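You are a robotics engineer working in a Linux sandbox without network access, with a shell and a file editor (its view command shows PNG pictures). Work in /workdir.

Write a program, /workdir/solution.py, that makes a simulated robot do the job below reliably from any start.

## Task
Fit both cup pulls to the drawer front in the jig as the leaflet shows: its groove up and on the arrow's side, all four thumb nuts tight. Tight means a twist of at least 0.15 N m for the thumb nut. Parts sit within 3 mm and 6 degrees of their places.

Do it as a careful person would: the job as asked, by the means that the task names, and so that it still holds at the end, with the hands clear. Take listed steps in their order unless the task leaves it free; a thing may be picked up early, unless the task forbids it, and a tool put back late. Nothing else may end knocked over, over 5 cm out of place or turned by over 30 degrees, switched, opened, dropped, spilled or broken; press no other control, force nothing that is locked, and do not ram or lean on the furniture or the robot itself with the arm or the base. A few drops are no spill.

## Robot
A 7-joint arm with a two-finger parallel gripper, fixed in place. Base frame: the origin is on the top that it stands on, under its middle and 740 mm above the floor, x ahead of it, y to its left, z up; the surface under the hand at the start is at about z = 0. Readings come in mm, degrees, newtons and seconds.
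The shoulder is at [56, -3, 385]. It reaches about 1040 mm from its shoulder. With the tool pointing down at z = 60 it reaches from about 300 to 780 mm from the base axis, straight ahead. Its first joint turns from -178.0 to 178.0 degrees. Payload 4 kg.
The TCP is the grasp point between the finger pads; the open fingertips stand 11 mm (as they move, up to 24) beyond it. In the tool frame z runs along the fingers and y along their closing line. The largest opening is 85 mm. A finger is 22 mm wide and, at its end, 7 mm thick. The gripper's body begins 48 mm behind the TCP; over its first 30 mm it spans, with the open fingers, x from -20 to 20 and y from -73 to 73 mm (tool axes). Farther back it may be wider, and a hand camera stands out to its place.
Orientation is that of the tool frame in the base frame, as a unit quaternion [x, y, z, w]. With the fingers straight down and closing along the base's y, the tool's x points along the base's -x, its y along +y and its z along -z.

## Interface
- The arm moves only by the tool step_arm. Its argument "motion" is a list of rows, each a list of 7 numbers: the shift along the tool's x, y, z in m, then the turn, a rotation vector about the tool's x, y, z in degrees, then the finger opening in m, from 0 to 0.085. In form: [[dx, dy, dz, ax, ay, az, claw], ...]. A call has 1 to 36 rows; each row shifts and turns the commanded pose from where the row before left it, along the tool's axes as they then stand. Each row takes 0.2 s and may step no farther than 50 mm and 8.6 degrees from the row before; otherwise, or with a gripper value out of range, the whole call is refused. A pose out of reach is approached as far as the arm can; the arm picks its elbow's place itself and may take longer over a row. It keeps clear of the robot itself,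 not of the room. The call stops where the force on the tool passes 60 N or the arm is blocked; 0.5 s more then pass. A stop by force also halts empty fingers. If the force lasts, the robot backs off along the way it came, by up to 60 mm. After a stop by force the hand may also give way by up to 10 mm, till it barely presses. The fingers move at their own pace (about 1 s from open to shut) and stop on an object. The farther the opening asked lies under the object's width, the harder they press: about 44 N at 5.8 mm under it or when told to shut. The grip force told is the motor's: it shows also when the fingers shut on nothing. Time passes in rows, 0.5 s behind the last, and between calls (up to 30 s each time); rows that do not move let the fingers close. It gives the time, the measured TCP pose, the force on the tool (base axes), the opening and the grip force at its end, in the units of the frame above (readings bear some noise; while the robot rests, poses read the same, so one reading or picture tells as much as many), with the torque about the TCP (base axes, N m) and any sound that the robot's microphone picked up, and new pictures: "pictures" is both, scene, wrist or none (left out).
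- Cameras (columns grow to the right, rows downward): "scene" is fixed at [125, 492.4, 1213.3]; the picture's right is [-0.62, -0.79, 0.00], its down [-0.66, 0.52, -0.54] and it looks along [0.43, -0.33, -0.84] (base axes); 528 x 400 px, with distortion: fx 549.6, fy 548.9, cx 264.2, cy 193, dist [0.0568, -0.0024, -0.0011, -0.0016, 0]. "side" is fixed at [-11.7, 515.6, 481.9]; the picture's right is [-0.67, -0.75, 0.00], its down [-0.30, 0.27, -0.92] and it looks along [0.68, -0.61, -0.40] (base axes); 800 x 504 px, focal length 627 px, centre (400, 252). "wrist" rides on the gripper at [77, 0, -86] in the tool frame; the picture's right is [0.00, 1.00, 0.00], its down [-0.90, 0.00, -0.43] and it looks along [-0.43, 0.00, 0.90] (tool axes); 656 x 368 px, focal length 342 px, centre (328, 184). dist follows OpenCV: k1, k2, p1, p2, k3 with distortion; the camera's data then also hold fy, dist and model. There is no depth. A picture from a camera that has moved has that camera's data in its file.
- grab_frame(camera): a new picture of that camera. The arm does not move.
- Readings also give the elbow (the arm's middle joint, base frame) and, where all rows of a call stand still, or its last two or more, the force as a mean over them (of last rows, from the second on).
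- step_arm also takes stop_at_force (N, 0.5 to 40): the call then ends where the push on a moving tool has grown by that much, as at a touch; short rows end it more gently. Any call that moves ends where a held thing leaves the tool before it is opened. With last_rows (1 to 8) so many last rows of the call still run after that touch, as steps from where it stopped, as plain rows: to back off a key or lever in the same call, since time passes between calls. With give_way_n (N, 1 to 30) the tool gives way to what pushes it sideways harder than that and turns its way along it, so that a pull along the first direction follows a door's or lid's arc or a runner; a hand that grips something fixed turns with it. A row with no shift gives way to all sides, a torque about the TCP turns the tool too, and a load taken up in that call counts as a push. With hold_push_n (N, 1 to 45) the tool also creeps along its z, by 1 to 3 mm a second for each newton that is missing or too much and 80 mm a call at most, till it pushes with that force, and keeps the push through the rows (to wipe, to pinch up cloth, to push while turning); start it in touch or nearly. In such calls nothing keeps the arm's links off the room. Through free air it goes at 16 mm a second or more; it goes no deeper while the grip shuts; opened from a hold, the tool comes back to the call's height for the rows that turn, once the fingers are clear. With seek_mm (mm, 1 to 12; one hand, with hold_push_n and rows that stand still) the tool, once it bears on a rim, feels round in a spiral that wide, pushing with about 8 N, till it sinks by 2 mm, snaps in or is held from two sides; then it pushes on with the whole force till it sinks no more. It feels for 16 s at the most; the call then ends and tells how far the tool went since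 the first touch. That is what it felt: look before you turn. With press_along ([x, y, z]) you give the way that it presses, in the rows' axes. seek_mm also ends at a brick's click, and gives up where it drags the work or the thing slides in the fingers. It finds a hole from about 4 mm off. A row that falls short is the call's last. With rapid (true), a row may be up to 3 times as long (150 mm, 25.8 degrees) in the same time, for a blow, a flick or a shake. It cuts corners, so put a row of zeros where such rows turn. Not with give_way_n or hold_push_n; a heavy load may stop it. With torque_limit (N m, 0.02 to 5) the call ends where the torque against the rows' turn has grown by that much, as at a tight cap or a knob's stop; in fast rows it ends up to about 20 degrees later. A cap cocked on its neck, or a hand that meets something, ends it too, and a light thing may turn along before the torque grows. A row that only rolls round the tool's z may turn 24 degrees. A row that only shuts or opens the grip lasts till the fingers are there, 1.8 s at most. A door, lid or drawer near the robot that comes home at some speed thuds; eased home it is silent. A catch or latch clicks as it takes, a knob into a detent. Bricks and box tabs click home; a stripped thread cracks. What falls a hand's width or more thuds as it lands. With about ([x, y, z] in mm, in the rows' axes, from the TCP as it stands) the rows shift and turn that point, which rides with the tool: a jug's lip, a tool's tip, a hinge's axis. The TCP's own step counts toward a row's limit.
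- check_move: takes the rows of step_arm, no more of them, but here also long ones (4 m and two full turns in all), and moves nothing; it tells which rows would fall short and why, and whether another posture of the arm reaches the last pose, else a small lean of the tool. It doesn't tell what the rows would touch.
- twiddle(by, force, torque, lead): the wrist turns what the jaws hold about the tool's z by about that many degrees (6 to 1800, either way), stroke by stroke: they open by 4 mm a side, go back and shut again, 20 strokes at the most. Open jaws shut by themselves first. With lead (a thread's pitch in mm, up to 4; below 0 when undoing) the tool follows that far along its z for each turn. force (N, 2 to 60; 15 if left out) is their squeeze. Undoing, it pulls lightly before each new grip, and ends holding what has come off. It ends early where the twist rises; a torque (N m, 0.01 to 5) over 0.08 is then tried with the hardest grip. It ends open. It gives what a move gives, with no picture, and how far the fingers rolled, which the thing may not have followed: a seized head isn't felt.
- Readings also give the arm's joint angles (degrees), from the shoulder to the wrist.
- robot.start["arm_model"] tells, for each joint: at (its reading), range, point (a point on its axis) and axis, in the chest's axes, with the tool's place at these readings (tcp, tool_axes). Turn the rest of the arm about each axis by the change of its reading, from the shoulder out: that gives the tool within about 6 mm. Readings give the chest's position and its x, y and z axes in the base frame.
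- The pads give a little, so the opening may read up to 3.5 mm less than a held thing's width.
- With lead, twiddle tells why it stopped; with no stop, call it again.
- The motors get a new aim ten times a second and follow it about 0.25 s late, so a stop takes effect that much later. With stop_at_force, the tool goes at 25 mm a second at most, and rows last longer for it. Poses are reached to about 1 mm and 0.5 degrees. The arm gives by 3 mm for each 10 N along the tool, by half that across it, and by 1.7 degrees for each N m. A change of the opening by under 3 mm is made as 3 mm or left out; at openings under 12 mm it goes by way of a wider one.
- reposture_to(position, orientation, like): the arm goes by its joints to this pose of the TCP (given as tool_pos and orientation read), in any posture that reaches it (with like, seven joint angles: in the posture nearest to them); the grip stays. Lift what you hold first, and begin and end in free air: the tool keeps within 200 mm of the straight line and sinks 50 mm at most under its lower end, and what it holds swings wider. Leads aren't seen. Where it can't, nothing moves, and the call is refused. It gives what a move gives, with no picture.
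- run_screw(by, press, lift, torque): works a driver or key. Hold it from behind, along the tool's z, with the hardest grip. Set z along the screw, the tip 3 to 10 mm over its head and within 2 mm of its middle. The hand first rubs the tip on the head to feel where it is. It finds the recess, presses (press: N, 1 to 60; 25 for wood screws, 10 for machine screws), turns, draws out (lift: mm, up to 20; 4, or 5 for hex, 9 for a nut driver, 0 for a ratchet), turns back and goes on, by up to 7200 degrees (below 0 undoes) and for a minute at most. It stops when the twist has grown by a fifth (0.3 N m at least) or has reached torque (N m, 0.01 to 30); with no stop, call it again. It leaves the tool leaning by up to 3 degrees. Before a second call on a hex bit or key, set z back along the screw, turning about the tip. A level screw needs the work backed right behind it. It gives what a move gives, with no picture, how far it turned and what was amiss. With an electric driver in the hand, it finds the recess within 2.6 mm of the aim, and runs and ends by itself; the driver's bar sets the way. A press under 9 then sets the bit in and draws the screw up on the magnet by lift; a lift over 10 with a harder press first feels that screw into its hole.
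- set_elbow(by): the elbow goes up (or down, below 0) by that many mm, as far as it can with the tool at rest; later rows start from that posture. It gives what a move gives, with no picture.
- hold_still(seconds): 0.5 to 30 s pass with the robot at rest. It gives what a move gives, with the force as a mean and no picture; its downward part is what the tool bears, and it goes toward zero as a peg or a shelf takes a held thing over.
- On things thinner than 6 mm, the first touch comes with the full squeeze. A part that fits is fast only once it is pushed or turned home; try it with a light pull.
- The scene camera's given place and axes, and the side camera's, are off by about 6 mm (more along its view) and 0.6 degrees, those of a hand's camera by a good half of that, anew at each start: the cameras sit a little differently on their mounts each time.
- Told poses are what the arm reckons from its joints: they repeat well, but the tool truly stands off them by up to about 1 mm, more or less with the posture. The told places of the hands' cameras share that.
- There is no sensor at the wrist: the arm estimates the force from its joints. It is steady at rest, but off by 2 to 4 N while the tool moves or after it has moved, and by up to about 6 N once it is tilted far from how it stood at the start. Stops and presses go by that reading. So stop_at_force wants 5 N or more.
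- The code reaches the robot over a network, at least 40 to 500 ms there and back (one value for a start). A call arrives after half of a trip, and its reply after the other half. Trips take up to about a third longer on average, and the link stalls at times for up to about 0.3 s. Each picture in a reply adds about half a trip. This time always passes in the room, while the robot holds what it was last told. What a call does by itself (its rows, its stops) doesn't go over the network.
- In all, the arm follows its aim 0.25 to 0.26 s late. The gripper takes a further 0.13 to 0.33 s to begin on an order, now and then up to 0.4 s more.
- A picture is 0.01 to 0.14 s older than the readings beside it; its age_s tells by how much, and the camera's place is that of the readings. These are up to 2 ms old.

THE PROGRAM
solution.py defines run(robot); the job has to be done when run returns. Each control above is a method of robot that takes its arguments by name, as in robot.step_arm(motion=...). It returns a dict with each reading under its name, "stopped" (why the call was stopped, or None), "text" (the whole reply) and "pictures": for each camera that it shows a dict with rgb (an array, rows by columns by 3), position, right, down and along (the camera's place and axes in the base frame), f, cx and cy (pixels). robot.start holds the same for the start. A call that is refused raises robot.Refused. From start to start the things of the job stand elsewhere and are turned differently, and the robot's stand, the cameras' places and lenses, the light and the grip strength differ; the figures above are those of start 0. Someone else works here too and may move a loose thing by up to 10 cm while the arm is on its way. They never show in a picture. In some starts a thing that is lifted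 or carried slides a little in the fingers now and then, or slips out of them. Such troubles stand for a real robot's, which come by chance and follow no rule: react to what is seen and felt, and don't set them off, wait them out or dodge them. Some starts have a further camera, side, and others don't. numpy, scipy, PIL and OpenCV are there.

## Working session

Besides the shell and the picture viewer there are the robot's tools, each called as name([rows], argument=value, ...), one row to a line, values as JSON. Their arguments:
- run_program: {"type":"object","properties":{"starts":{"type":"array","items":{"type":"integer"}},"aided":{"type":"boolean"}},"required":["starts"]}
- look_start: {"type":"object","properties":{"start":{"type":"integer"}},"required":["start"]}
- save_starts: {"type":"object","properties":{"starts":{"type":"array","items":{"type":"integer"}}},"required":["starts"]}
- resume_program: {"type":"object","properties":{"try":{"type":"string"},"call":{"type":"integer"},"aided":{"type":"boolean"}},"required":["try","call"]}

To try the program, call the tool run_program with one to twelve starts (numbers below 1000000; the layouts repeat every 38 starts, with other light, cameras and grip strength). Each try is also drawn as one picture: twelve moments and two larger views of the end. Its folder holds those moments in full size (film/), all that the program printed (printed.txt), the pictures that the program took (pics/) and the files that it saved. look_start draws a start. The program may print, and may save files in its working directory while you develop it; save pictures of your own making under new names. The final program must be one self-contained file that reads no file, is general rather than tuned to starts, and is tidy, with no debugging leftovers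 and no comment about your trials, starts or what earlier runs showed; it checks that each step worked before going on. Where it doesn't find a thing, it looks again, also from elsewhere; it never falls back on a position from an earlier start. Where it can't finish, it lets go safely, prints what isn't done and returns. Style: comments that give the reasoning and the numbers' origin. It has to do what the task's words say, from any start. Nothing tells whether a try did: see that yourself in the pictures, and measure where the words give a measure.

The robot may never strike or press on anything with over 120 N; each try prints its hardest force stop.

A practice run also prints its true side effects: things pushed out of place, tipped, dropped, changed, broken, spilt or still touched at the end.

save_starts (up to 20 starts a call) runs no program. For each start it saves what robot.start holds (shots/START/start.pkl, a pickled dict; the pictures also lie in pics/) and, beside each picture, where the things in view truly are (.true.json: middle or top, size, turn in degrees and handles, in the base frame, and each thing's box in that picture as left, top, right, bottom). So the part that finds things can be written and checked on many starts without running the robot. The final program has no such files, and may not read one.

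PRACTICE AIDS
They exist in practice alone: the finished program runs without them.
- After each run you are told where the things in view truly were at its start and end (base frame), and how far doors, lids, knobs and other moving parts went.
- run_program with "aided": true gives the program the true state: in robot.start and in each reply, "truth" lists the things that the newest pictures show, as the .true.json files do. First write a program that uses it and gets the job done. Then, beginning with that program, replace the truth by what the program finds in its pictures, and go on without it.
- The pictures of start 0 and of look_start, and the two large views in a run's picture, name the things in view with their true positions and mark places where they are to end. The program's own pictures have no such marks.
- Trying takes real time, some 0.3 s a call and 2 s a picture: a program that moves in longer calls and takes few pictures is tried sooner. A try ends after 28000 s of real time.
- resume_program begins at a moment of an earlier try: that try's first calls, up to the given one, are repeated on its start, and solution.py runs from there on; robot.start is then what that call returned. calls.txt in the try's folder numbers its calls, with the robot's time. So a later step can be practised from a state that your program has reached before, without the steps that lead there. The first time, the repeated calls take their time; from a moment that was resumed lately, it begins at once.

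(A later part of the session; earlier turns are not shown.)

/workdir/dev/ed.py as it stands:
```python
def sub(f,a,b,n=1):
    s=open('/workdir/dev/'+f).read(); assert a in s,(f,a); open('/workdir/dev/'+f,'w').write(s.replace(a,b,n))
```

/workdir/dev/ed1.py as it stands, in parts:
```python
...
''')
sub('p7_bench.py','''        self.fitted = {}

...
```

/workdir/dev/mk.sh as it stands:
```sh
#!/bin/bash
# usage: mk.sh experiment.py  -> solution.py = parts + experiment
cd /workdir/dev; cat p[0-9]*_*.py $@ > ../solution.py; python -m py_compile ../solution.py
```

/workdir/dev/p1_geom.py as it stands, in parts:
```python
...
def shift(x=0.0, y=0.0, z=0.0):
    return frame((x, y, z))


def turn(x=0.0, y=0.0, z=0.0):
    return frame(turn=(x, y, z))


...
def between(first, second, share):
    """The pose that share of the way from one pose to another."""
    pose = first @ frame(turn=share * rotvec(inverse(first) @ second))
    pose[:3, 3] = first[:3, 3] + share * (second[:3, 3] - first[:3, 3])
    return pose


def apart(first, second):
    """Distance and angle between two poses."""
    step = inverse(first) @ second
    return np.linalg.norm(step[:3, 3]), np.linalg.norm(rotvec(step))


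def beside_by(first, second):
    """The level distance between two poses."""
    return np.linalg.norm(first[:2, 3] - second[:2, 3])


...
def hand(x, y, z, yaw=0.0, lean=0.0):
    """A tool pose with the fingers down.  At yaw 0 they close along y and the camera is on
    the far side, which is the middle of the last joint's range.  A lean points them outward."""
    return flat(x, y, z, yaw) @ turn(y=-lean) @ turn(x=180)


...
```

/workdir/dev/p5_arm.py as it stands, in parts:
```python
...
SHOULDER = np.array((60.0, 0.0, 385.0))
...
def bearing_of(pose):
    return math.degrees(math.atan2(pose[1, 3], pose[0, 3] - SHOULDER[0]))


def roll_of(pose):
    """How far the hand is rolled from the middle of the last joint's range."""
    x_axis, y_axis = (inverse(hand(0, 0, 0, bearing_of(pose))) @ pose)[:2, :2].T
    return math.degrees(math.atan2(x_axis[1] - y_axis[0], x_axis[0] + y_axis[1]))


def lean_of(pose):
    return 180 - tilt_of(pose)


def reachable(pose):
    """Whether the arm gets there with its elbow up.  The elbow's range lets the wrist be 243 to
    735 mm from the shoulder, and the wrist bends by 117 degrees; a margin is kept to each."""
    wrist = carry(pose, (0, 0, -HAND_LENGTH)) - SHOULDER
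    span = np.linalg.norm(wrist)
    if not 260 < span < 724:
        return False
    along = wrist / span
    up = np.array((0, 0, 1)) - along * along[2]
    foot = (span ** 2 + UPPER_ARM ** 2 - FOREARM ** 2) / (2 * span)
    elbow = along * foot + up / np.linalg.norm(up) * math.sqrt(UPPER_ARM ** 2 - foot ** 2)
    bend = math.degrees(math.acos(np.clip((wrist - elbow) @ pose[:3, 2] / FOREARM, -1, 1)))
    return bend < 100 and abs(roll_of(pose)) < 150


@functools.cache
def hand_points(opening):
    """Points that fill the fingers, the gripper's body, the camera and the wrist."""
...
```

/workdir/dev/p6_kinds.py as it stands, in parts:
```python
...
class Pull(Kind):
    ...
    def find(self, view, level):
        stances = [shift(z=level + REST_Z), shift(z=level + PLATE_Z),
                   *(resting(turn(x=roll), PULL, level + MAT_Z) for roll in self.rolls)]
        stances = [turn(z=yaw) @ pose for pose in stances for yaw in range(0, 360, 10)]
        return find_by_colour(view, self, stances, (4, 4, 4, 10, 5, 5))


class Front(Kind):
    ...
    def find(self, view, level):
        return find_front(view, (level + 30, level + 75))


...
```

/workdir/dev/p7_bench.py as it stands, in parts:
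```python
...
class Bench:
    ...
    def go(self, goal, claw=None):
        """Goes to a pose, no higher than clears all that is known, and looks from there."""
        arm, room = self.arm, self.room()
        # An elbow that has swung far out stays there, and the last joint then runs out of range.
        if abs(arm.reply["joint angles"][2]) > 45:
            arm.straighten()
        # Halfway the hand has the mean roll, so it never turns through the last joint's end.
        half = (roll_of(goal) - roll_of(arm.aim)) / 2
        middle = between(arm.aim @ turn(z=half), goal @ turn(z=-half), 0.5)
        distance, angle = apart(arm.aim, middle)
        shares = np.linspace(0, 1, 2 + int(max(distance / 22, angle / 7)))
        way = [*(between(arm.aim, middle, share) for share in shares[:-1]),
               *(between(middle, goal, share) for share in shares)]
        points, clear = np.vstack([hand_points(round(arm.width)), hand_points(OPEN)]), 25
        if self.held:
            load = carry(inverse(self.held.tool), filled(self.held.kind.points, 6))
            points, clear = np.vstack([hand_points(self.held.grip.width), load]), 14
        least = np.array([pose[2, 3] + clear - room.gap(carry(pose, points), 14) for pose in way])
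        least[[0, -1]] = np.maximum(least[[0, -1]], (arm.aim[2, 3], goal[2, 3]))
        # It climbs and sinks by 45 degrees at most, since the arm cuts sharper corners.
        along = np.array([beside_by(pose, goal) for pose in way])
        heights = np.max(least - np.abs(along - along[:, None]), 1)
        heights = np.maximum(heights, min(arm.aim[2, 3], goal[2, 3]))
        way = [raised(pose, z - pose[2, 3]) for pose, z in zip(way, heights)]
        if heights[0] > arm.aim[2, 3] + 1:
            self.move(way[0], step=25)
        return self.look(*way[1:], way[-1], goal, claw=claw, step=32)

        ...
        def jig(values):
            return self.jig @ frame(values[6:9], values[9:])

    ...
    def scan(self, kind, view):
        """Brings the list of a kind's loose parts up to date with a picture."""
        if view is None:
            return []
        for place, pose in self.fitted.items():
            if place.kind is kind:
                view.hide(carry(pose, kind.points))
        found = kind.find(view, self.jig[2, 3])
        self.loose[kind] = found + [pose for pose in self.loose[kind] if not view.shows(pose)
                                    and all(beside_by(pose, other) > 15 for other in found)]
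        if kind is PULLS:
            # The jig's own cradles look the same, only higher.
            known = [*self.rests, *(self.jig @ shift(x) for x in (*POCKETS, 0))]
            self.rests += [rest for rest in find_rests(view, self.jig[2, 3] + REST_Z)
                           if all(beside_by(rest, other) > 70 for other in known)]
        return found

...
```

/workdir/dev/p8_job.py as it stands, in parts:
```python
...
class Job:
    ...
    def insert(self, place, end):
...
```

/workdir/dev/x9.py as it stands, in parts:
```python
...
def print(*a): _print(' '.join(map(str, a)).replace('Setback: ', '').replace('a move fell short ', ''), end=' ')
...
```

```bash
cd /workdir/dev; cat p8_job.py xl.py x9.py rp.py
```

```text
# ------------------------------------------------------------------ the job

TRIES = 6         # at each step
MOVES = 5         # of a part in one try: a nut that lies upside down needs three
TOUCH = 6.0       # N; the arm's estimate of the force is off by up to 4 N
TWIST = 0.25      # N m; the task's 0.15, and 0.1 by which the arm's estimate may be off

# Points that cover a disc of 3.5 mm evenly (a sunflower's pattern), to be run through in twos.
STROKES = np.array([(1.2 + 0.1 * k) * np.array((math.sin(2.4 * k), math.cos(2.4 * k)))
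                    for k in range(24)]).reshape(-1, 2, 2)


class Job:
    def __init__(self, robot):
        self.bench = Bench(robot)
        self.arm = self.bench.arm
        self.tight, self.tried_again = set(), set()

    # -------------------------------------------------------------- taking a part

    def reach_for(self, kind, pose, tool, grip):
        """Brings the open fingers round a part; gives how far the tool stands off its aim."""
        bench, arm = self.bench, self.arm
        before = tool @ shift(z=-grip.back)
        view = bench.go(before, grip.opening)
        # A last look from close by, since it may have been moved while the arm was on its way.
        # If it has been measured there anew after such a miss, it is only hard to see from here.
        seen, share, _ = fit_pose([view], kind.edges, pose, (2, 2, 0, 0, 0, 2), FAR[1:],
                                  shift(*pose[:3, 3]))
        if share > 0.5 and beside_by(seen, pose) < 3:
            tool = shift(*(seen - pose)[:3, 3]) @ tool
        elif not bench.misses_at(pose):
            bench.misses.append(pose)
            raise Setback(f"the {kind.name} isn't seen where it was")
        arm.move(tool @ shift(z=2 - grip.back), tool, step=5, still=1, stop_at_force=TOUCH)
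        off = (inverse(tool) @ arm.pose)[:3, 3]
        if off[2] < -2:
            bench.move(before, step=8)
            raise Setback(f"the fingers met something on their way to the {kind.name}")
        return off

    def take(self, kind, pose, part, grip):
        bench, arm = self.bench, self.arm
        off = self.reach_for(kind, pose, part @ grip.pose, grip)
        # The pads give by up to 3.5 mm.
        if not -4 < arm.grip(0) - grip.width < 2:
            arm.grip(grip.opening)
            bench.move(arm.pose @ shift(z=-grip.back), step=8)
            bench.misses.append(pose)
            raise Setback(f"the fingers didn't close on the {kind.name} as meant")
        bench.forget(kind, pose)
        # The fingers have centred it between them.
        bench.held = Held(kind, grip, grip.pose @ shift(off[0], 0, off[2]))
        bench.move(raised(arm.aim, 12), step=4)

    def has_slipped_out(self):
        return self.arm.width < self.bench.held.grip.width - 6

    def check_hold(self, view=None):
        """Makes sure of the held part and, with a picture, measures how it lies in the hand.
        Between flat pads it can only slide along them and turn about the closing line."""
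        bench, held, kind = self.bench, self.bench.held, self.bench.held.kind
        if self.has_slipped_out():
            raise Setback(f"the {kind.name} has slipped out of the fingers")
        if view:
            guess = view.tool @ inverse(held.tool)
            axes = shift(*(guess - view.tool)[:3, 3]) @ view.tool
            pose, share, count = fit_pose([view], kind.edges, guess, kind.slide, FAR, axes)
            if share > 0.5 and count >= kind.least and view.tells_apart(pose, guess, kind.points):
                bench.held = held._replace(tool=inverse(pose) @ view.tool)
            view.hide(carry(view.tool @ inverse(bench.held.tool), kind.points))

    # -------------------------------------------------------------- putting it down

    def let_go(self):
        """Opens the fingers and draws them back the way they came."""
        bench, held = self.bench, self.bench.held
        bench.loose[held.kind].append(self.arm.pose @ inverse(held.tool))
        self.arm.grip(held.grip.opening)
        bench.held = None
        bench.move(self.arm.pose @ shift(z=-held.grip.back), step=8)

    def lower(self, spot):
        """Brings the held part down on the mat."""
        bench = self.bench
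        self.check_hold(bench.go(raised(spot @ bench.held.tool, 16)))
        self.arm.move(raised(spot @ bench.held.tool, -6), step=3, stop_at_force=TOUCH)

    def seat_of(self, place, views):
        """Where a part's home is, from what it is to go on.  That was measured before; a fit
        from right above it is finer, if the held part doesn't hide too much."""
        bench, kind = self.bench, place.kind
        z = place.pose(bench.jig)[2, 3]
        if kind is PULLS:
            jig, share, _ = fit_pose(views, JIG_EDGES, bench.jig, (2, 2, 0.5, 0, 0, 0.2), FAR)
            return place.pose(jig if share > 0.6 else bench.jig)
        if kind is FRONTS:
            studs = np.vstack([carry(bench.fitted[Place(PULLS, x)],
                                     box((STUD_X, -STUD_X), (STUD_Y,), (0,))) for x in POCKETS])
            along = np.array(STUDS) @ studs
            yaw = math.degrees(math.atan2(along[1], along[0]))
            return flat(*studs.mean(0)[:2], z, yaw) @ shift(y=-HOLE_Y)
        if kind is WASHERS:
            hole = carry(bench.fitted[FRONT_PLACE], (place.x, HOLE_Y, 0))
            mark, edges = flat(*hole[:2], bench.jig[2, 3] + STUD_Z), stud_edges
        else:
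            # Against its washer the stud hardly shows, but the washer is centred within 0.5 mm.
            washer = bench.fitted[Place(WASHERS, place.x)]
            mark, edges = flat(*washer[:2, 3], z - NUT_THICK), WASHER_EDGES
            for view in views:
                view.hide(carry(mark, STUD_OVER_WASHER), 2)
        seen, share, count = fit_pose(views, edges, mark, (2, 2, 0.5, 0, 0, 0), FAR[1:])
        return flat(*(seen if share > 0.55 and count > 24 else mark)[:2, 3], z)

    def rub(self, tool):
        """Rubs the held part about on what it has caught on, 3 mm (about 6 N) into the arm's
        give; tells whether it has sunk.  The strokes are short and each is checked, since
        the jig slides at about that force, and would be dragged along once the part is in."""
        arm = self.arm
        caught = arm.pose[2, 3]
        pressed = raised(tool, caught - 3 - tool[2, 3])
        for strokes in STROKES:
            arm.move(*(shift(x, y) @ pressed for x, y in strokes), step=1.5)
            self.check_hold()
            if arm.pose[2, 3] < caught - 1.3:
                return True
        return False

    def push_home(self, kind, tool):
        """Lowers the held part till it is in, or has caught for good; tells which."""
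        arm = self.arm
        while True:
            arm.move(raised(tool, -kind.press), step=2, stop_at_force=TOUCH)
            self.check_hold()
            if arm.pose[2, 3] - tool[2, 3] < kind.entered:
                return True
            if not self.rub(tool):
                return False
            # Its seat has now guided it to the right place.
            tool = shift(*(arm.pose - tool)[:2, 3]) @ tool

    def insert(self, place, end):
        bench, arm, kind = self.bench, self.arm, place.kind
        caught = kind.lead_in - kind.short
        for _ in range(3):
            # High enough for the camera to see the seat past the part, and from two sides.
            views = []
            for aside in (60, 0):
                views.append(bench.go(raised(end @ bench.held.tool, caught + 25) @ shift(y=aside)))
                self.check_hold(views[-1])
            seat = raised(self.seat_of(place, views), kind.short)
            end = min(kind.aspects(seat), key=lambda aspect: apart(aspect, end)[1])
            tool = end @ bench.held.tool
            if not arm.settle(raised(tool, caught + 4)):
                raise Setback(f"the way to {place} is barred")
            if self.push_home(kind, tool):
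                return
            bench.move(raised(arm.pose, 10), step=4)
        raise Setback(f"{place} doesn't go in")

    def next_move(self, place):
        """The nearest loose part that can be brought on towards a place, and how; None once a
        part is seen to sit there."""
        bench, kind = self.bench, place.kind
        home = place.pose(bench.jig)
        for hint in itertools.islice(bench.hints(kind, home), 16):
            found, views = bench.measure(kind, hint)
            if found is None:
                continue
            pose = kind.levelled(views, found)
            if bench.sits(place, found, views):
                bench.forget(kind, found)
                bench.fitted[place] = pose
                return None
            room = bench.room(without=found)
            room.add_rails(views, carry(pose, kind.points))
            if way := room.plan(kind, pose, raised(home, kind.short)):
                return pose, *way
            bench.misses.append(pose)
        raise Setback(f"no loose {kind.name} can be found and taken")

    def fit_part(self, place):
        for _ in range(MOVES):
            move = self.next_move(place)
            if move is None:
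                return
            pose, part, grip, end, last = move
            self.take(place.kind, pose, part, grip)
            if last:
                self.insert(place, end)
            else:
                self.lower(end)
            self.let_go()
        raise Setback(f"{place} doesn't come to sit right")

    # -------------------------------------------------------------- tightening

    def twist(self, place):
        """Turns a nut on its stud until it resists; tells whether that was with twist enough."""
        bench, arm = self.bench, self.arm
        nut, grip = bench.fitted[place], NUTS.grips[0]
        # A stroke rolls the hand by 150 degrees.  It begins half of that off the middle of the
        # last joint's range, or else the elbow swings far out and drags the work about.
        start = hand(*carry(nut, grip.pose[:3, 3]), bearing_of(nut) + 75)
        self.reach_for(NUTS, nut, start, grip)
        start = arm.aim
        # As far as the thread has to go, and two turns to spare.
        left = 720 + 360 * max(nut[2, 3] - place.pose(bench.jig)[2, 3], 0) / PITCH
        while True:
            reply = arm.use("twiddle", by=float(min(left, 900)), lead=PITCH, torque=TWIST)
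            left -= max(reply["fingers rolled"], 100)
            # It ends up to 300 degrees on, so the way back is told by its middle.
            gone = 150 + wrap(rotvec(inverse(start) @ arm.pose)[2] - 150)
            above = raised(start, arm.pose[2, 3] - start[2, 3] + grip.back)
            bench.move(raised(arm.pose, grip.back), above @ turn(z=gone / 2), above, step=8)
            if reply["stopped"] or left < 30:
                break
            bench.move(raised(above, -grip.back), step=5, still=1, claw=grip.opening)
        # With a weak grip the fingers slip first, and the reply tells at what twist.
        slip = re.search(r"at about ([\d.]+) N m", reply["stopped"] or "")
        return "torque asked" in (reply["stopped"] or "") or bool(slip and float(slip[1]) > 0.21)

    def tighten(self, place):
        """A nut is tight if it resists and is down on its washer; higher up it would be jammed."""
        bench = self.bench
        resists = self.twist(place)
        bench.doubt(place)
        self.fit_part(place)
        if not resists or bench.fitted[place][2, 3] > place.pose(bench.jig)[2, 3] + 2.5:
            raise Setback(f"{place} hasn't come tight")
        self.tight.add(place)

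    # -------------------------------------------------------------- the whole

    def free_hand(self):
        """A part still held is laid on the mat; one that is lost is sought where it fell."""
        bench, held = self.bench, self.bench.held
        if held and self.has_slipped_out():
            bench.loose[held.kind].append(flat(*self.arm.pose[:2, 3], bench.jig[2, 3] + REST_Z))
            bench.held = None
        elif held:
            room = bench.room()
            ends = [(3 * tilt_of(lying) + apart(end, lying)[1], end)
                    for end, lying in room.spare_poses(held.kind)]
            cost, end = room.best_end(held.grip, ends)
            if cost == math.inf:
                raise Setback(f"there is no room to lay the {held.kind.name} down")
            self.lower(end)
            self.let_go()
            # A front that didn't go on may have met a pull that is askew, or upset it.
            if held.kind is FRONTS:
                for x in POCKETS:
                    bench.doubt(Place(PULLS, x))

    def steps_left(self):
        """In the leaflet's order.  The later nuts draw the parts together, which may ease the
        earlier ones, so all are tried once more."""
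        for place in PLACES:
            if place not in self.bench.fitted:
                yield self.fit_part, place
            if place.kind is NUTS and place not in self.tight:
                yield self.tighten, place
        for place in PLACES[-len(STUDS):]:
            if place not in self.tried_again:
                yield self.try_again, place

    def try_again(self, place):
        self.tight.discard(place)
        self.tried_again.add(place)

    def survey(self):
        for _ in range(TRIES):
            try:
                return self.bench.survey()
            except Setback as setback:
                print(f"Setback: {setback}.")
        raise Setback("the kit isn't to be made out")

    def work(self):
        self.survey()
        failures, upset = Counter(), False
        while step := next(self.steps_left(), None):
            action, place = step
            try:
                if upset:
                    self.free_hand()
                    self.bench.follow_jig()
                    upset = False
                else:
                    action(place)
            except Setback as setback:
                print(f"Setback: {setback}.")
                failures[step] += 1
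                if failures[step] == TRIES:
                    raise Setback(f"{TRIES} tries have failed") from None
                upset = True


def run(robot):
    job = Job(robot)
    try:
        job.work()
        print("Done.")
    except Setback as trouble:
        print(f"Stopped: {trouble}.")
        with contextlib.suppress(Setback):
            job.free_hand()
        left = Counter(place.kind.name for place in PLACES if place not in job.bench.fitted)
        print("Not done:", *(f"{count} x {name} to fit," for name, count in left.items()),
              f"{len(STUDS) - len(job.tight)} x thumb nut to tighten.")
    job.arm.grip(OPEN if job.bench.held else job.arm.claw)
    job.arm.rise()


import pickle as _pickle, traceback as _tb
_run = run
class _Logged:
    def __init__(self, robot):
        self._r = robot; self.start = robot.start; self.Refused = robot.Refused
        self._f = open('log.pkl', 'wb'); self._put('start', {}, robot.start)
    def _put(self, name, kw, r):
        r = dict(r)
        if r.get('pictures'):
            r['pictures'] = {c: {**p, 'rgb': cv2.imencode('.png', np.ascontiguousarray(p['rgb'][..., :3]))[1]} for c, p in r['pictures'].items() if c == 'wrist'}
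        _pickle.dump((name, kw, r), self._f); self._f.flush()
    def __getattr__(self, name):
        def call(**kw):
            try: r = getattr(self._r, name)(**kw)
            except self.Refused as e:
                self._put(name, kw, {'refused': str(e)}); raise
            self._put(name, kw, r); return r
        return call
def run(robot):
    _run(_Logged(robot))

import random as _random
_run9 = run
class _Dropper:
    """dev only: emulates slips at a random way along the carry"""
    def __init__(self, robot, kinds, most):
        self._r = robot; self.start = robot.start; self.Refused = robot.Refused
        self.rnd = _random.Random(int(sum(robot.start['pictures']['wrist']['rgb'][::7, ::7, 0].ravel().astype(int))) + SALT)
        self.left = None; self.job = None; self.count = Counter(); self.kinds = kinds; self.most = most
    def __getattr__(self, name): return getattr(self._r, name)
    def step_arm(self, motion, **kw):
        held = self.job.bench.held
        if not held: self.left = None
        elif self.left is None:
            n = len(self.job.bench.fitted); self.left = 1e9
            if self.rnd.random() < self.kinds[held.kind.name] and self.count[n] < self.most:
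                self.left = self.rnd.uniform(30, 260); self.n = n
        if held and 'stop_at_force' not in kw and 'hold_push_n' not in kw:
            for k, row in enumerate(motion):
                self.left -= 1000 * np.linalg.norm(row[:3])
                if self.left < 0 and np.linalg.norm(row[:3]) > 0.008:
                    self.count[self.n] += 1; self.left = 1e9
                    rows = [list(r) for r in motion[:k + 2]]
                    for r in rows[max(k - 1, 0):]: r[6] = min((held.grip.width + 14) / 1000, 0.085)
                    self._r.step_arm(motion=rows, pictures='none')
                    r = dict(self._r.step_arm(motion=[[0.0] * 7] * 2, pictures='none'))
                    r['stopped'] = 'DROP ' + held.kind.name[-4:]
                    return r
        return self._r.step_arm(motion=motion, **kw)
SALT = 0
DROPS = {'pull': 0.6, 'drawer front': 0.6, 'washer': 0.6, 'thumb nut': 0.6}
def _no_twist(self, place): self.tight.add(place)
Job.tighten = _no_twist
_init = Job.__init__
def _init9(self, robot):
    _init(self, robot); robot.job = self
Job.__init__ = _init9
_print = print
def print(*a): _print(' '.join(map(str, a)).replace('Setback: ', '').replace('a move fell short ', ''), end=' ')
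def run(robot): _run9(_Dropper(robot, DROPS, 1))
"""offline replay: python rp.py RUN [new] [v]   (RUN like 017_start1)"""
import sys,pickle,glob,traceback,numpy as np,cv2
from PIL import Image
np.set_printoptions(precision=1,suppress=True,linewidth=170)
def load(run):
    f=open(f'/workdir/runs/{run}/log.pkl','rb'); L=[]
    while True:
        try: L.append(pickle.load(f))
        except Exception: break
    return L
def dec(r):
    r=dict(r)
    if r.get('pictures'): r['pictures']={c:{**p,'rgb':cv2.imdecode(p['rgb'],1)} for c,p in r['pictures'].items()}
    return r
class End(BaseException): pass
class Fake:
    class Refused(Exception): pass
    def __init__(s,run,verbose=False):
        s.L=load(run); s.i=0; s.start=dec(s.L[0][2]); s.last=s.start; s.verbose=verbose; s.warned=False
    def __getattr__(s,name):
        def call(**kw):
            s.i+=1
            if s.i>=len(s.L): print('log ends'); raise End()
            n,k,r=s.L[s.i]
            if n!=name or k.get('pictures')!=kw.get('pictures'): print('diverged at',s.i,n,name); raise End()
            if 'refused' in r: raise s.Refused(r['refused'])
            s.last=dec(r)
            if s.verbose and (r.get('stopped') or name=='twiddle' or s.verbose>1): print('   #%d'%s.i,name,{a:b for a,b in k.items() if a not in('motion','pictures','press_along')},np.array(r['tool_pos']),'w',r['grip_width'],'F',np.array(r['contact_force']),r.get('fingers rolled',''),(r['stopped'] or '').replace('the force on the tool changed by as much as was asked','touch').split('; the comm')[0][:110])
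            return s.last
        return call
def source(run,new):
    old=open(f'/workdir/runs/{run}/solution.py').read().split('\nimport pickle as _pickle')[0]
    if not new: return old
    extra=old[old.index('\nimport random as _random'):] if '\nimport random as _random' in old else ''
    return ''.join(open(f).read() for f in sorted(glob.glob('/workdir/dev/p[0-9]*_*.py')))+extra
def env(run,new):
    G={}; exec(compile(source(run,new),'sol','exec'),G); return G
def fmt(G,p,J=None):
    if p is None: return 'None'
    q=p if J is None else G['inverse'](J)@p
    e=G['Rotation'].from_matrix(q[:3,:3]).as_euler('ZYX',degrees=True)
    return '(%.1f %.1f %.1f|%.1f %.1f %.1f)'%(*q[:3,3],*e)
def trace(G,R):
    def wrap(cls,name,after):
        f=getattr(G[cls],name)
        def g(self,*a,**k):
            pre=getattr(getattr(self,'bench',self),'held',None)
            out=f(self,*a,**k); after(self,a,out,pre); return out
        setattr(G[cls],name,g)
    F=lambda p,J=None: fmt(G,p,J)
    def truth(p,kind):
        T=[t for t in R.last.get('truth',[]) if kind.name.split()[-1] in t['name']]
        if not T or p is None: return ''
        t=min(T,key=lambda t:np.linalg.norm(np.array(t['centre'][:2])-p[:2,3])); return 'true %s y%s t%s'%(np.array(t['centre']),t.get('yaw'),t.get('tilt'))
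    wrap('Bench','calibrate',lambda s,a,o,p:print('#%d jig'%R.i,F(s.jig),'mount',F(s.mount,G['NOMINAL_MOUNT']),s.balance))
    wrap('Bench','survey',lambda s,a,o,p:[print(' ',k.name,[np.round((G['inverse'](s.jig)@q)[:3,3]).astype(int).tolist() for q in v]) for k,v in s.loose.items()])
    wrap('Bench','measure',lambda s,a,o,p:print('#%d measure'%R.i,a[0].name,F(o[0]),truth(o[0],a[0])))
    if hasattr(G['Bench'],'sits'):
        wrap('Bench','sits',lambda s,a,o,p:G['beside_by'](a[1],a[0].pose(s.jig))>20 or print('#%d  sits'%R.i,o,F(a[1],a[0].pose(s.jig))))
        wrap('Room','plan',lambda s,a,o,p:(o and o[3]) or print('#%d  plan'%R.i,o and ('park',F(o[2],s.jig))))
        wrap('Bench','follow_jig',lambda s,a,o,p:print('#%d jig'%R.i,F(s.jig)))
    wrap('Job','take',lambda s,a,o,p:print('#%d  took'%R.i,'lean %.0f roll %.0f'%(G['lean_of'](s.arm.pose),G['roll_of'](s.arm.pose)),'w',s.arm.width,'cost',a[3].cost,'off',F(s.bench.held.tool,a[3].pose)))
    wrap('Job','check_hold',lambda s,a,o,p:s.bench.held is p or print('#%d  SLID'%R.i,F(G['inverse'](s.bench.held.tool)@p.tool)))
    wrap('Job','seat_of',lambda s,a,o,p:print('#%d  seat'%R.i,F(o,a[0].pose(s.bench.jig))))
    wrap('Job','insert',lambda s,a,o,p:print('#%d  in'%R.i,F(s.arm.pose@G['inverse'](s.bench.held.tool),a[0].pose(s.bench.jig))))
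def play(run,new=False,verbose=1,hook=None,quiet=False):
    G=env(run,new); R=Fake(run,0 if quiet else verbose)
    if not quiet: trace(G,R)
    if hook: hook(G,R)
    try: G['run'](R)
    except End: pass
    return G,R
if __name__=='__main__':
    play(sys.argv[1],'new' in sys.argv,2 if 'v' in sys.argv else 1)
```

```bash
cd /workdir/runs; ls; for d in 018_start7 018_start10 020_start7 020_start10 020_start0 020_start31; do echo == $d; head -c 900 $d/printed.txt; echo; done; cat ../dev/gv.py ../dev/lib.py ../dev/cl.py ../dev/lastv.py ../dev/ed.py
```

```text
004_start2
005_start2
006_start2
007_start0
007_start1
007_start11
007_start14
007_start19
007_start3
007_start31
007_start38
007_start4
007_start6
007_start69
007_start8
008_start1
009_start1
010_start1
011_start1
012_start1
013_start1
014_start1
015_start1
016_start1
017_start1
018_start0
018_start10
018_start12
018_start2
018_start31
018_start5
018_start7
018_start9
019_start1
019_start3
019_start4
019_start6
020_start0
020_start10
020_start13
020_start15
020_start16
020_start3
020_start31
020_start7
021_start13
021_start15
021_start16
021_start3
022_start17
022_start18
022_start20
022_start21
022_start22
022_start23
== 018_start7
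Setback: a move was stopped (stopped in row 2: the held thing left the tool; the commanded pose is now the measured one).
Setback: the seat of the pull at +75 mm along the jig isn't where it was.
Setback: the seat of the pull at +75 mm along the jig isn't where it was.
Setback: the seat of the pull at +75 mm along the jig isn't where it was.
Setback: the seat of the pull at +75 mm along the jig isn't where it was.
Setback: the seat of the pull at +75 mm along the jig isn't where it was.
Setback: the seat of the pull at +75 mm along the jig isn't where it was.
Stopped: 7 tries have failed.
Not done: the pull at +75 mm along the jig is not fitted; the pull at -75 mm along the jig is not fitted; the drawer front at +0 mm along the jig is not fitted; the washer at +107 mm along the jig is not fitted; the washer at +43 mm along the jig is not fitted; the washer at -43 mm along the jig is not 
== 018_start10
Setback: the seat of the pull at +75 mm along the jig isn't where it was.
Setback: the seat of the pull at +75 mm along the jig isn't where it was.
Setback: the seat of the pull at +75 mm along the jig isn't where it was.
Setback: the seat of the pull at +75 mm along the jig isn't where it was.
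Setback: the seat of the pull at +75 mm along the jig isn't where it was.
Setback: the seat of the pull at -75 mm along the jig isn't where it was.
Setback: a move was stopped (stopped in row 11: the held thing left the tool; the commanded pose is now the measured one).
Setback: the thumb nut is no longer where it was.
Setback: the seat of the thumb nut at -43 mm along the jig isn't where it was.
Setback: a move was stopped (stopped in row 9: the held thing left the tool; the commanded pose is now the measured one).
Setback: the seat of the thumb nut at -43 mm along the jig isn't where it was.
Set
== 020_start7
Done.

== 020_start10
Setback: a move fell short (out of reach).
Setback: a move fell short (stopped in row 5: the held thing left the tool; the commanded pose is now the measured one).
Setback: a move fell short (stopped in row 5: the held thing left the tool; the commanded pose is now the measured one).
Setback: the thumb nut isn't seen where it was.
Done.

== 020_start0
Setback: the pull at +75 mm along the jig doesn't go in.
Setback: the pull isn't seen where it was.
Done.

== 020_start31
Setback: a move fell short (out of reach).
Setback: a move fell short (out of reach).
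Setback: a move fell short (out of reach).
Setback: no loose washer can be found and taken.
Setback: no loose washer can be found and taken.
Setback: no loose washer can be found and taken.
Setback: no loose washer can be found and taken.
Setback: the washer isn't seen where it was.
Setback: no loose washer can be found and taken.
Setback: the fingers didn't close on the washer as meant.
Setback: the washer isn't seen where it was.
Setback: no loose washer can be found and taken.
Setback: the fingers didn't close on the washer as meant.
Setback: the fingers didn't close on the washer as meant.
Stopped: 6 tries have failed.
Not done: 2 x washer to fit, 4 x thumb nut to fit, 4 x thumb nut to tighten.

"""collect the calibrated views of a run: dict call -> reply, plus mount/balance/jig"""
from rp import *
import lib
from lib import View
def get(run):
    import os
    p=f'/workdir/runs/{run}/cal.pkl'
    if not os.path.exists(p):
        out={}
        def hook(G,R):
            f=G['Bench'].calibrate
            def g(s,*a):
                f(s,*a); out.update(mount=s.mount,balance=s.balance,jig=s.jig); raise End()
            G['Bench'].calibrate=g
        play(run,hook=hook,quiet=True); pickle.dump(out,open(p,'wb'))
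    C=pickle.load(open(p,'rb')); L=load(run)
    return (lambda i: View(dec(L[i][2]),C['mount'],C['balance'])),C['jig'],L
import glob,sys
_src=''.join(open(f).read() for f in sorted(glob.glob('/workdir/dev/p[0-9]*_*.py')))
exec(compile(_src,'parts','exec'))
from PIL import Image
def draw(view,items,scale=2,crop=None,gain=1.0,mask=True):
    im=np.clip(view.rgb*gain,0,255).astype(np.uint8)
    if mask: im=np.where(view.free[...,None]>0,im,im//2+np.uint8([0,0,50]))
    im=cv2.resize(np.ascontiguousarray(im),None,fx=scale,fy=scale,interpolation=cv2.INTER_CUBIC)
    for pose,model,*c in items:
        e=model((inverse(pose)@view.camera)[:3,3]) if callable(model) else model
        for u,v in (view.project(carry(pose,e[:,:3]))+.5)*scale-.5:
            if abs(u)<9999 and abs(v)<9999: cv2.circle(im,(int(round(u*8)),int(round(v*8))),8,c[0] if c else (0,255,0),-1,shift=3)
    if crop: im=im[int(crop[1]*scale):int(crop[3]*scale),int(crop[0]*scale):int(crop[2]*scale)]
    return im
def tile(ims,cols,path):
    h=max(i.shape[0] for i in ims); w=max(i.shape[1] for i in ims)
    M=np.zeros((h*((len(ims)+cols-1)//cols),w*cols,3),np.uint8)
    for k,i in enumerate(ims): M[h*(k//cols):h*(k//cols)+i.shape[0],w*(k%cols):w*(k%cols)+i.shape[1]]=i
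    Image.fromarray(M).save('/workdir/v/'+path)
np.set_printoptions(precision=2,suppress=True,linewidth=160)
from rp import *
L=load(sys.argv[1])
for i in range(int(sys.argv[2]),int(sys.argv[3])+1):
    n,k,r=L[i]
    m=np.array(k.get('motion',[[0]*7])); 
    print(i,n[:7],'n%d'%len(m),'sum',(m[:,:3].sum(0)*1000).round(1),m[:,3:6].sum(0).round(0),'c%.0f'%(m[-1,6]*1000),{a:b for a,b in k.items() if a not in('motion','pictures','press_along','position','orientation','like')},'t%.1f'%r['time'],np.array(r['tool_pos']),'w',r['grip_width'],'F',np.array(r['contact_force']),np.array(r['joint angles']).round().astype(int),(r['stopped'] or '')[:70])
"""python lastv.py run:x,y,z ... : best close views of a spot"""
import gv
from lib import *
ims=[]
for a in sys.argv[1:]:
    run,p=a.split(':'); p=np.array(list(map(float,p.split(',')))); half=int(p[3]) if len(p)>3 else 50; p=p[:3]
    V,jig,L=gv.get(run); c=[]
    for i in range(len(L)-1,0,-1):
        r=L[i][2]
        if r.get('pictures'):
            T=[t for t in r.get('truth',[]) if np.linalg.norm(t['centre']-p)<4]
            if T:
                v=V(i)
                if v.shows(flat(*p)): c.append((np.linalg.norm(v.eye(flat(*p))),i,T[0]))
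    c.sort(key=lambda t:t[0]); 
    if not c: print(a,'not seen'); continue
    print(a,(inverse(jig)@flat(*p))[:3,3].round(),'tilt',c[0][2]['tilt'],[(i,round(d)) for d,i,_ in c[:6]])
    for d,i,_ in (c[0],c[len(c)//3]):
        v=V(i); u,y=v.project(p).astype(int); ims.append(draw(v,[],120/half,(max(u-half,0),max(y-half,0),u+half,y+half),1.2,mask=False))
tile(ims,6,'a.png')
def sub(f,a,b,n=1):
    s=open('/workdir/dev/'+f).read(); assert a in s,(f,a); open('/workdir/dev/'+f,'w').write(s.replace(a,b,n))
```

```bash
cd /workdir/dev; time python -u lastv.py 022_start17:580,-154,17,30 022_start17:636,-135,17,30 022_start21:630,-133,17,30 022_start22:500,-119,17,30 022_start23:473,-161,17,30 022_start22:499,-47,27,30
```

```text
022_start17:580,-154,17,30 [-70. -64.  17.] tilt 90 [(186, 205), (183, 225), (184, 226), (185, 256), (203, 279), (198, 279)]
022_start17:636,-135,17,30 [-14. -45.  17.] tilt 112 [(154, 187), (186, 190), (132, 202), (152, 205), (184, 206), (151, 207)]
022_start21:630,-133,17,30 [ 30. -43.  16.] tilt 90 [(151, 185), (149, 211), (176, 219), (148, 220), (177, 221), (231, 243)]
022_start22:500,-119,17,30 [-150.  -79.   17.] tilt 90 [(181, 160), (194, 186), (193, 192), (179, 193), (142, 196), (178, 210)]
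022_start23:473,-161,17,30 [-177.  -71.   17.] tilt 90 [(166, 184), (163, 205), (164, 206), (113, 217), (110, 229), (111, 239)]
022_start22:499,-47,27,30 [-151.   -7.   27.] tilt 0 [(196, 179), (193, 207), (194, 210), (195, 246), (205, 268), (208, 278)]
real	0m4.454s
user	0m4.327s
sys	0m0.267s
```

View /workdir/v/a.png

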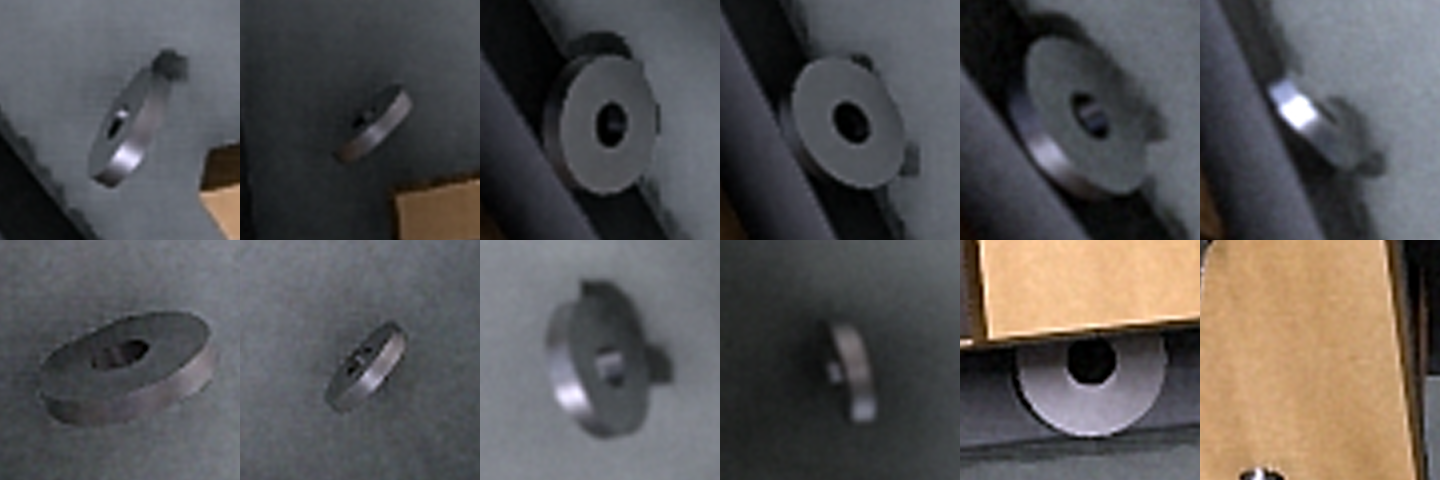

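```bash
cd /workdir/dev; cat > /tmp/e.py <<'EOF'
from ed import sub
sub('p5_arm.py','''def roll_of(pose):''','''def swung(pose, angle):
    """The pose with the first joint turned on by an angle."""
    return shift(*SHOULDER) @ turn(z=angle) @ shift(*-SHOULDER) @ pose


def in_front(pose):
    """Whether a spot lies ahead of the robot, and a hand's width clear of its column."""
    return abs(bearing_of(pose)) < 80 and beside_by(pose, shift(*SHOULDER)) > 150


def roll_of(pose):''')
sub('p5_arm.py','''    if not 260 < span < 724:
        return False''','''    if not (260 < span < 724 and in_front(pose)):
        return False''')
sub('p5_arm.py','''@functools.cache
def hand_points''','''def way_between(first, second):
    """Poses along a way that bends round the robot's column, about a row apart.  Halfway the
    hand has the mean roll, so it never turns through the last joint's end."""
    swing = bearing_of(second) - bearing_of(first)
    half = (roll_of(second) - roll_of(first)) / 2
    last = swung(second, -swing)
    middle = between(first @ turn(z=half), last @ turn(z=-half), 0.5)
    distance, angle = apart(first, swung(middle, swing / 2))
    shares = np.linspace(0, 1, 2 + int(max(distance / 22, angle / 7)))
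    way = [*(between(first, middle, share) for share in shares[:-1]),
           *(between(middle, last, share) for share in shares)]
    return [swung(pose, angle) for pose, angle in zip(way, np.linspace(0, swing, len(way)))]


@functools.cache
def hand_points''')
sub('p7_bench.py','''        # Halfway the hand has the mean roll, so it never turns through the last joint's end.
        half = (roll_of(goal) - roll_of(arm.aim)) / 2
        middle = between(arm.aim @ turn(z=half), goal @ turn(z=-half), 0.5)
        distance, angle = apart(arm.aim, middle)
        shares = np.linspace(0, 1, 2 + int(max(distance / 22, angle / 7)))
        way = [*(between(arm.aim, middle, share) for share in shares[:-1]),
               *(between(middle, goal, share) for share in shares)]
''','''        way = way_between(arm.aim, goal)
''')
sub('p7_bench.py','''        along = np.array([beside_by(pose, goal) for pose in way])
''','''        along = np.cumsum([0, *map(beside_by, way, way[1:])])
''')
sub('p7_bench.py','''        found = kind.find(view, self.jig[2, 3])
''','''        found = list(filter(in_front, kind.find(view, self.jig[2, 3])))
''')
EOF
python /tmp/e.py; ./mk.sh xl.py; python - <<'EOF'
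import sys; sys.path.insert(0,'/workdir/dev')
from lib import *
w=way_between(hand(330,-160,60,-90),hand(700,50,100,80,20))
for p in w[::3]: print(p[:3,3].round(),round(roll_of(p)),round(lean_of(p)),reachable(p))
print(apart(w[-1],hand(700,50,100,80,20)))
EOF
```

```text
Traceback (most recent call last):
  File "/tmp/e.py", line 1, in <module>
    from ed import sub
ModuleNotFoundError: No module named 'ed'
Traceback (most recent call last):
  File "<stdin>", line 3, in <module>
NameError: name 'way_between' is not defined
```

```bash
cd /workdir/dev; PYTHONPATH=. python /tmp/e.py; ./mk.sh xl.py; python - <<'EOF'
import sys; sys.path.insert(0,'/workdir/dev')
from lib import *
w=way_between(hand(330,-160,60,-90),hand(700,50,100,80,20))
for p in w[::3]: print(p[:3,3].round(),round(roll_of(p)),round(lean_of(p)),reachable(p))
print(apart(w[-1],hand(700,50,100,80,20)))
EOF
cp ../solution.py /tmp/s23.py
```

```text
[ 330. -160.   60.] 59 0 True
[ 374. -157.   65.] 44 2 True
[ 420. -149.   69.] 28 5 True
[ 465. -136.   74.] 13 7 True
[ 511. -116.   78.] -3 9 True
[555. -91.  83.] -18 11 True
[598. -60.  88.] -34 14 True
[638. -23.  92.] -49 16 True
[676.  19.  97.] -65 19 True
(np.float64(2.929642751054232e-14), np.float64(1.0123079652275205e-14))
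```

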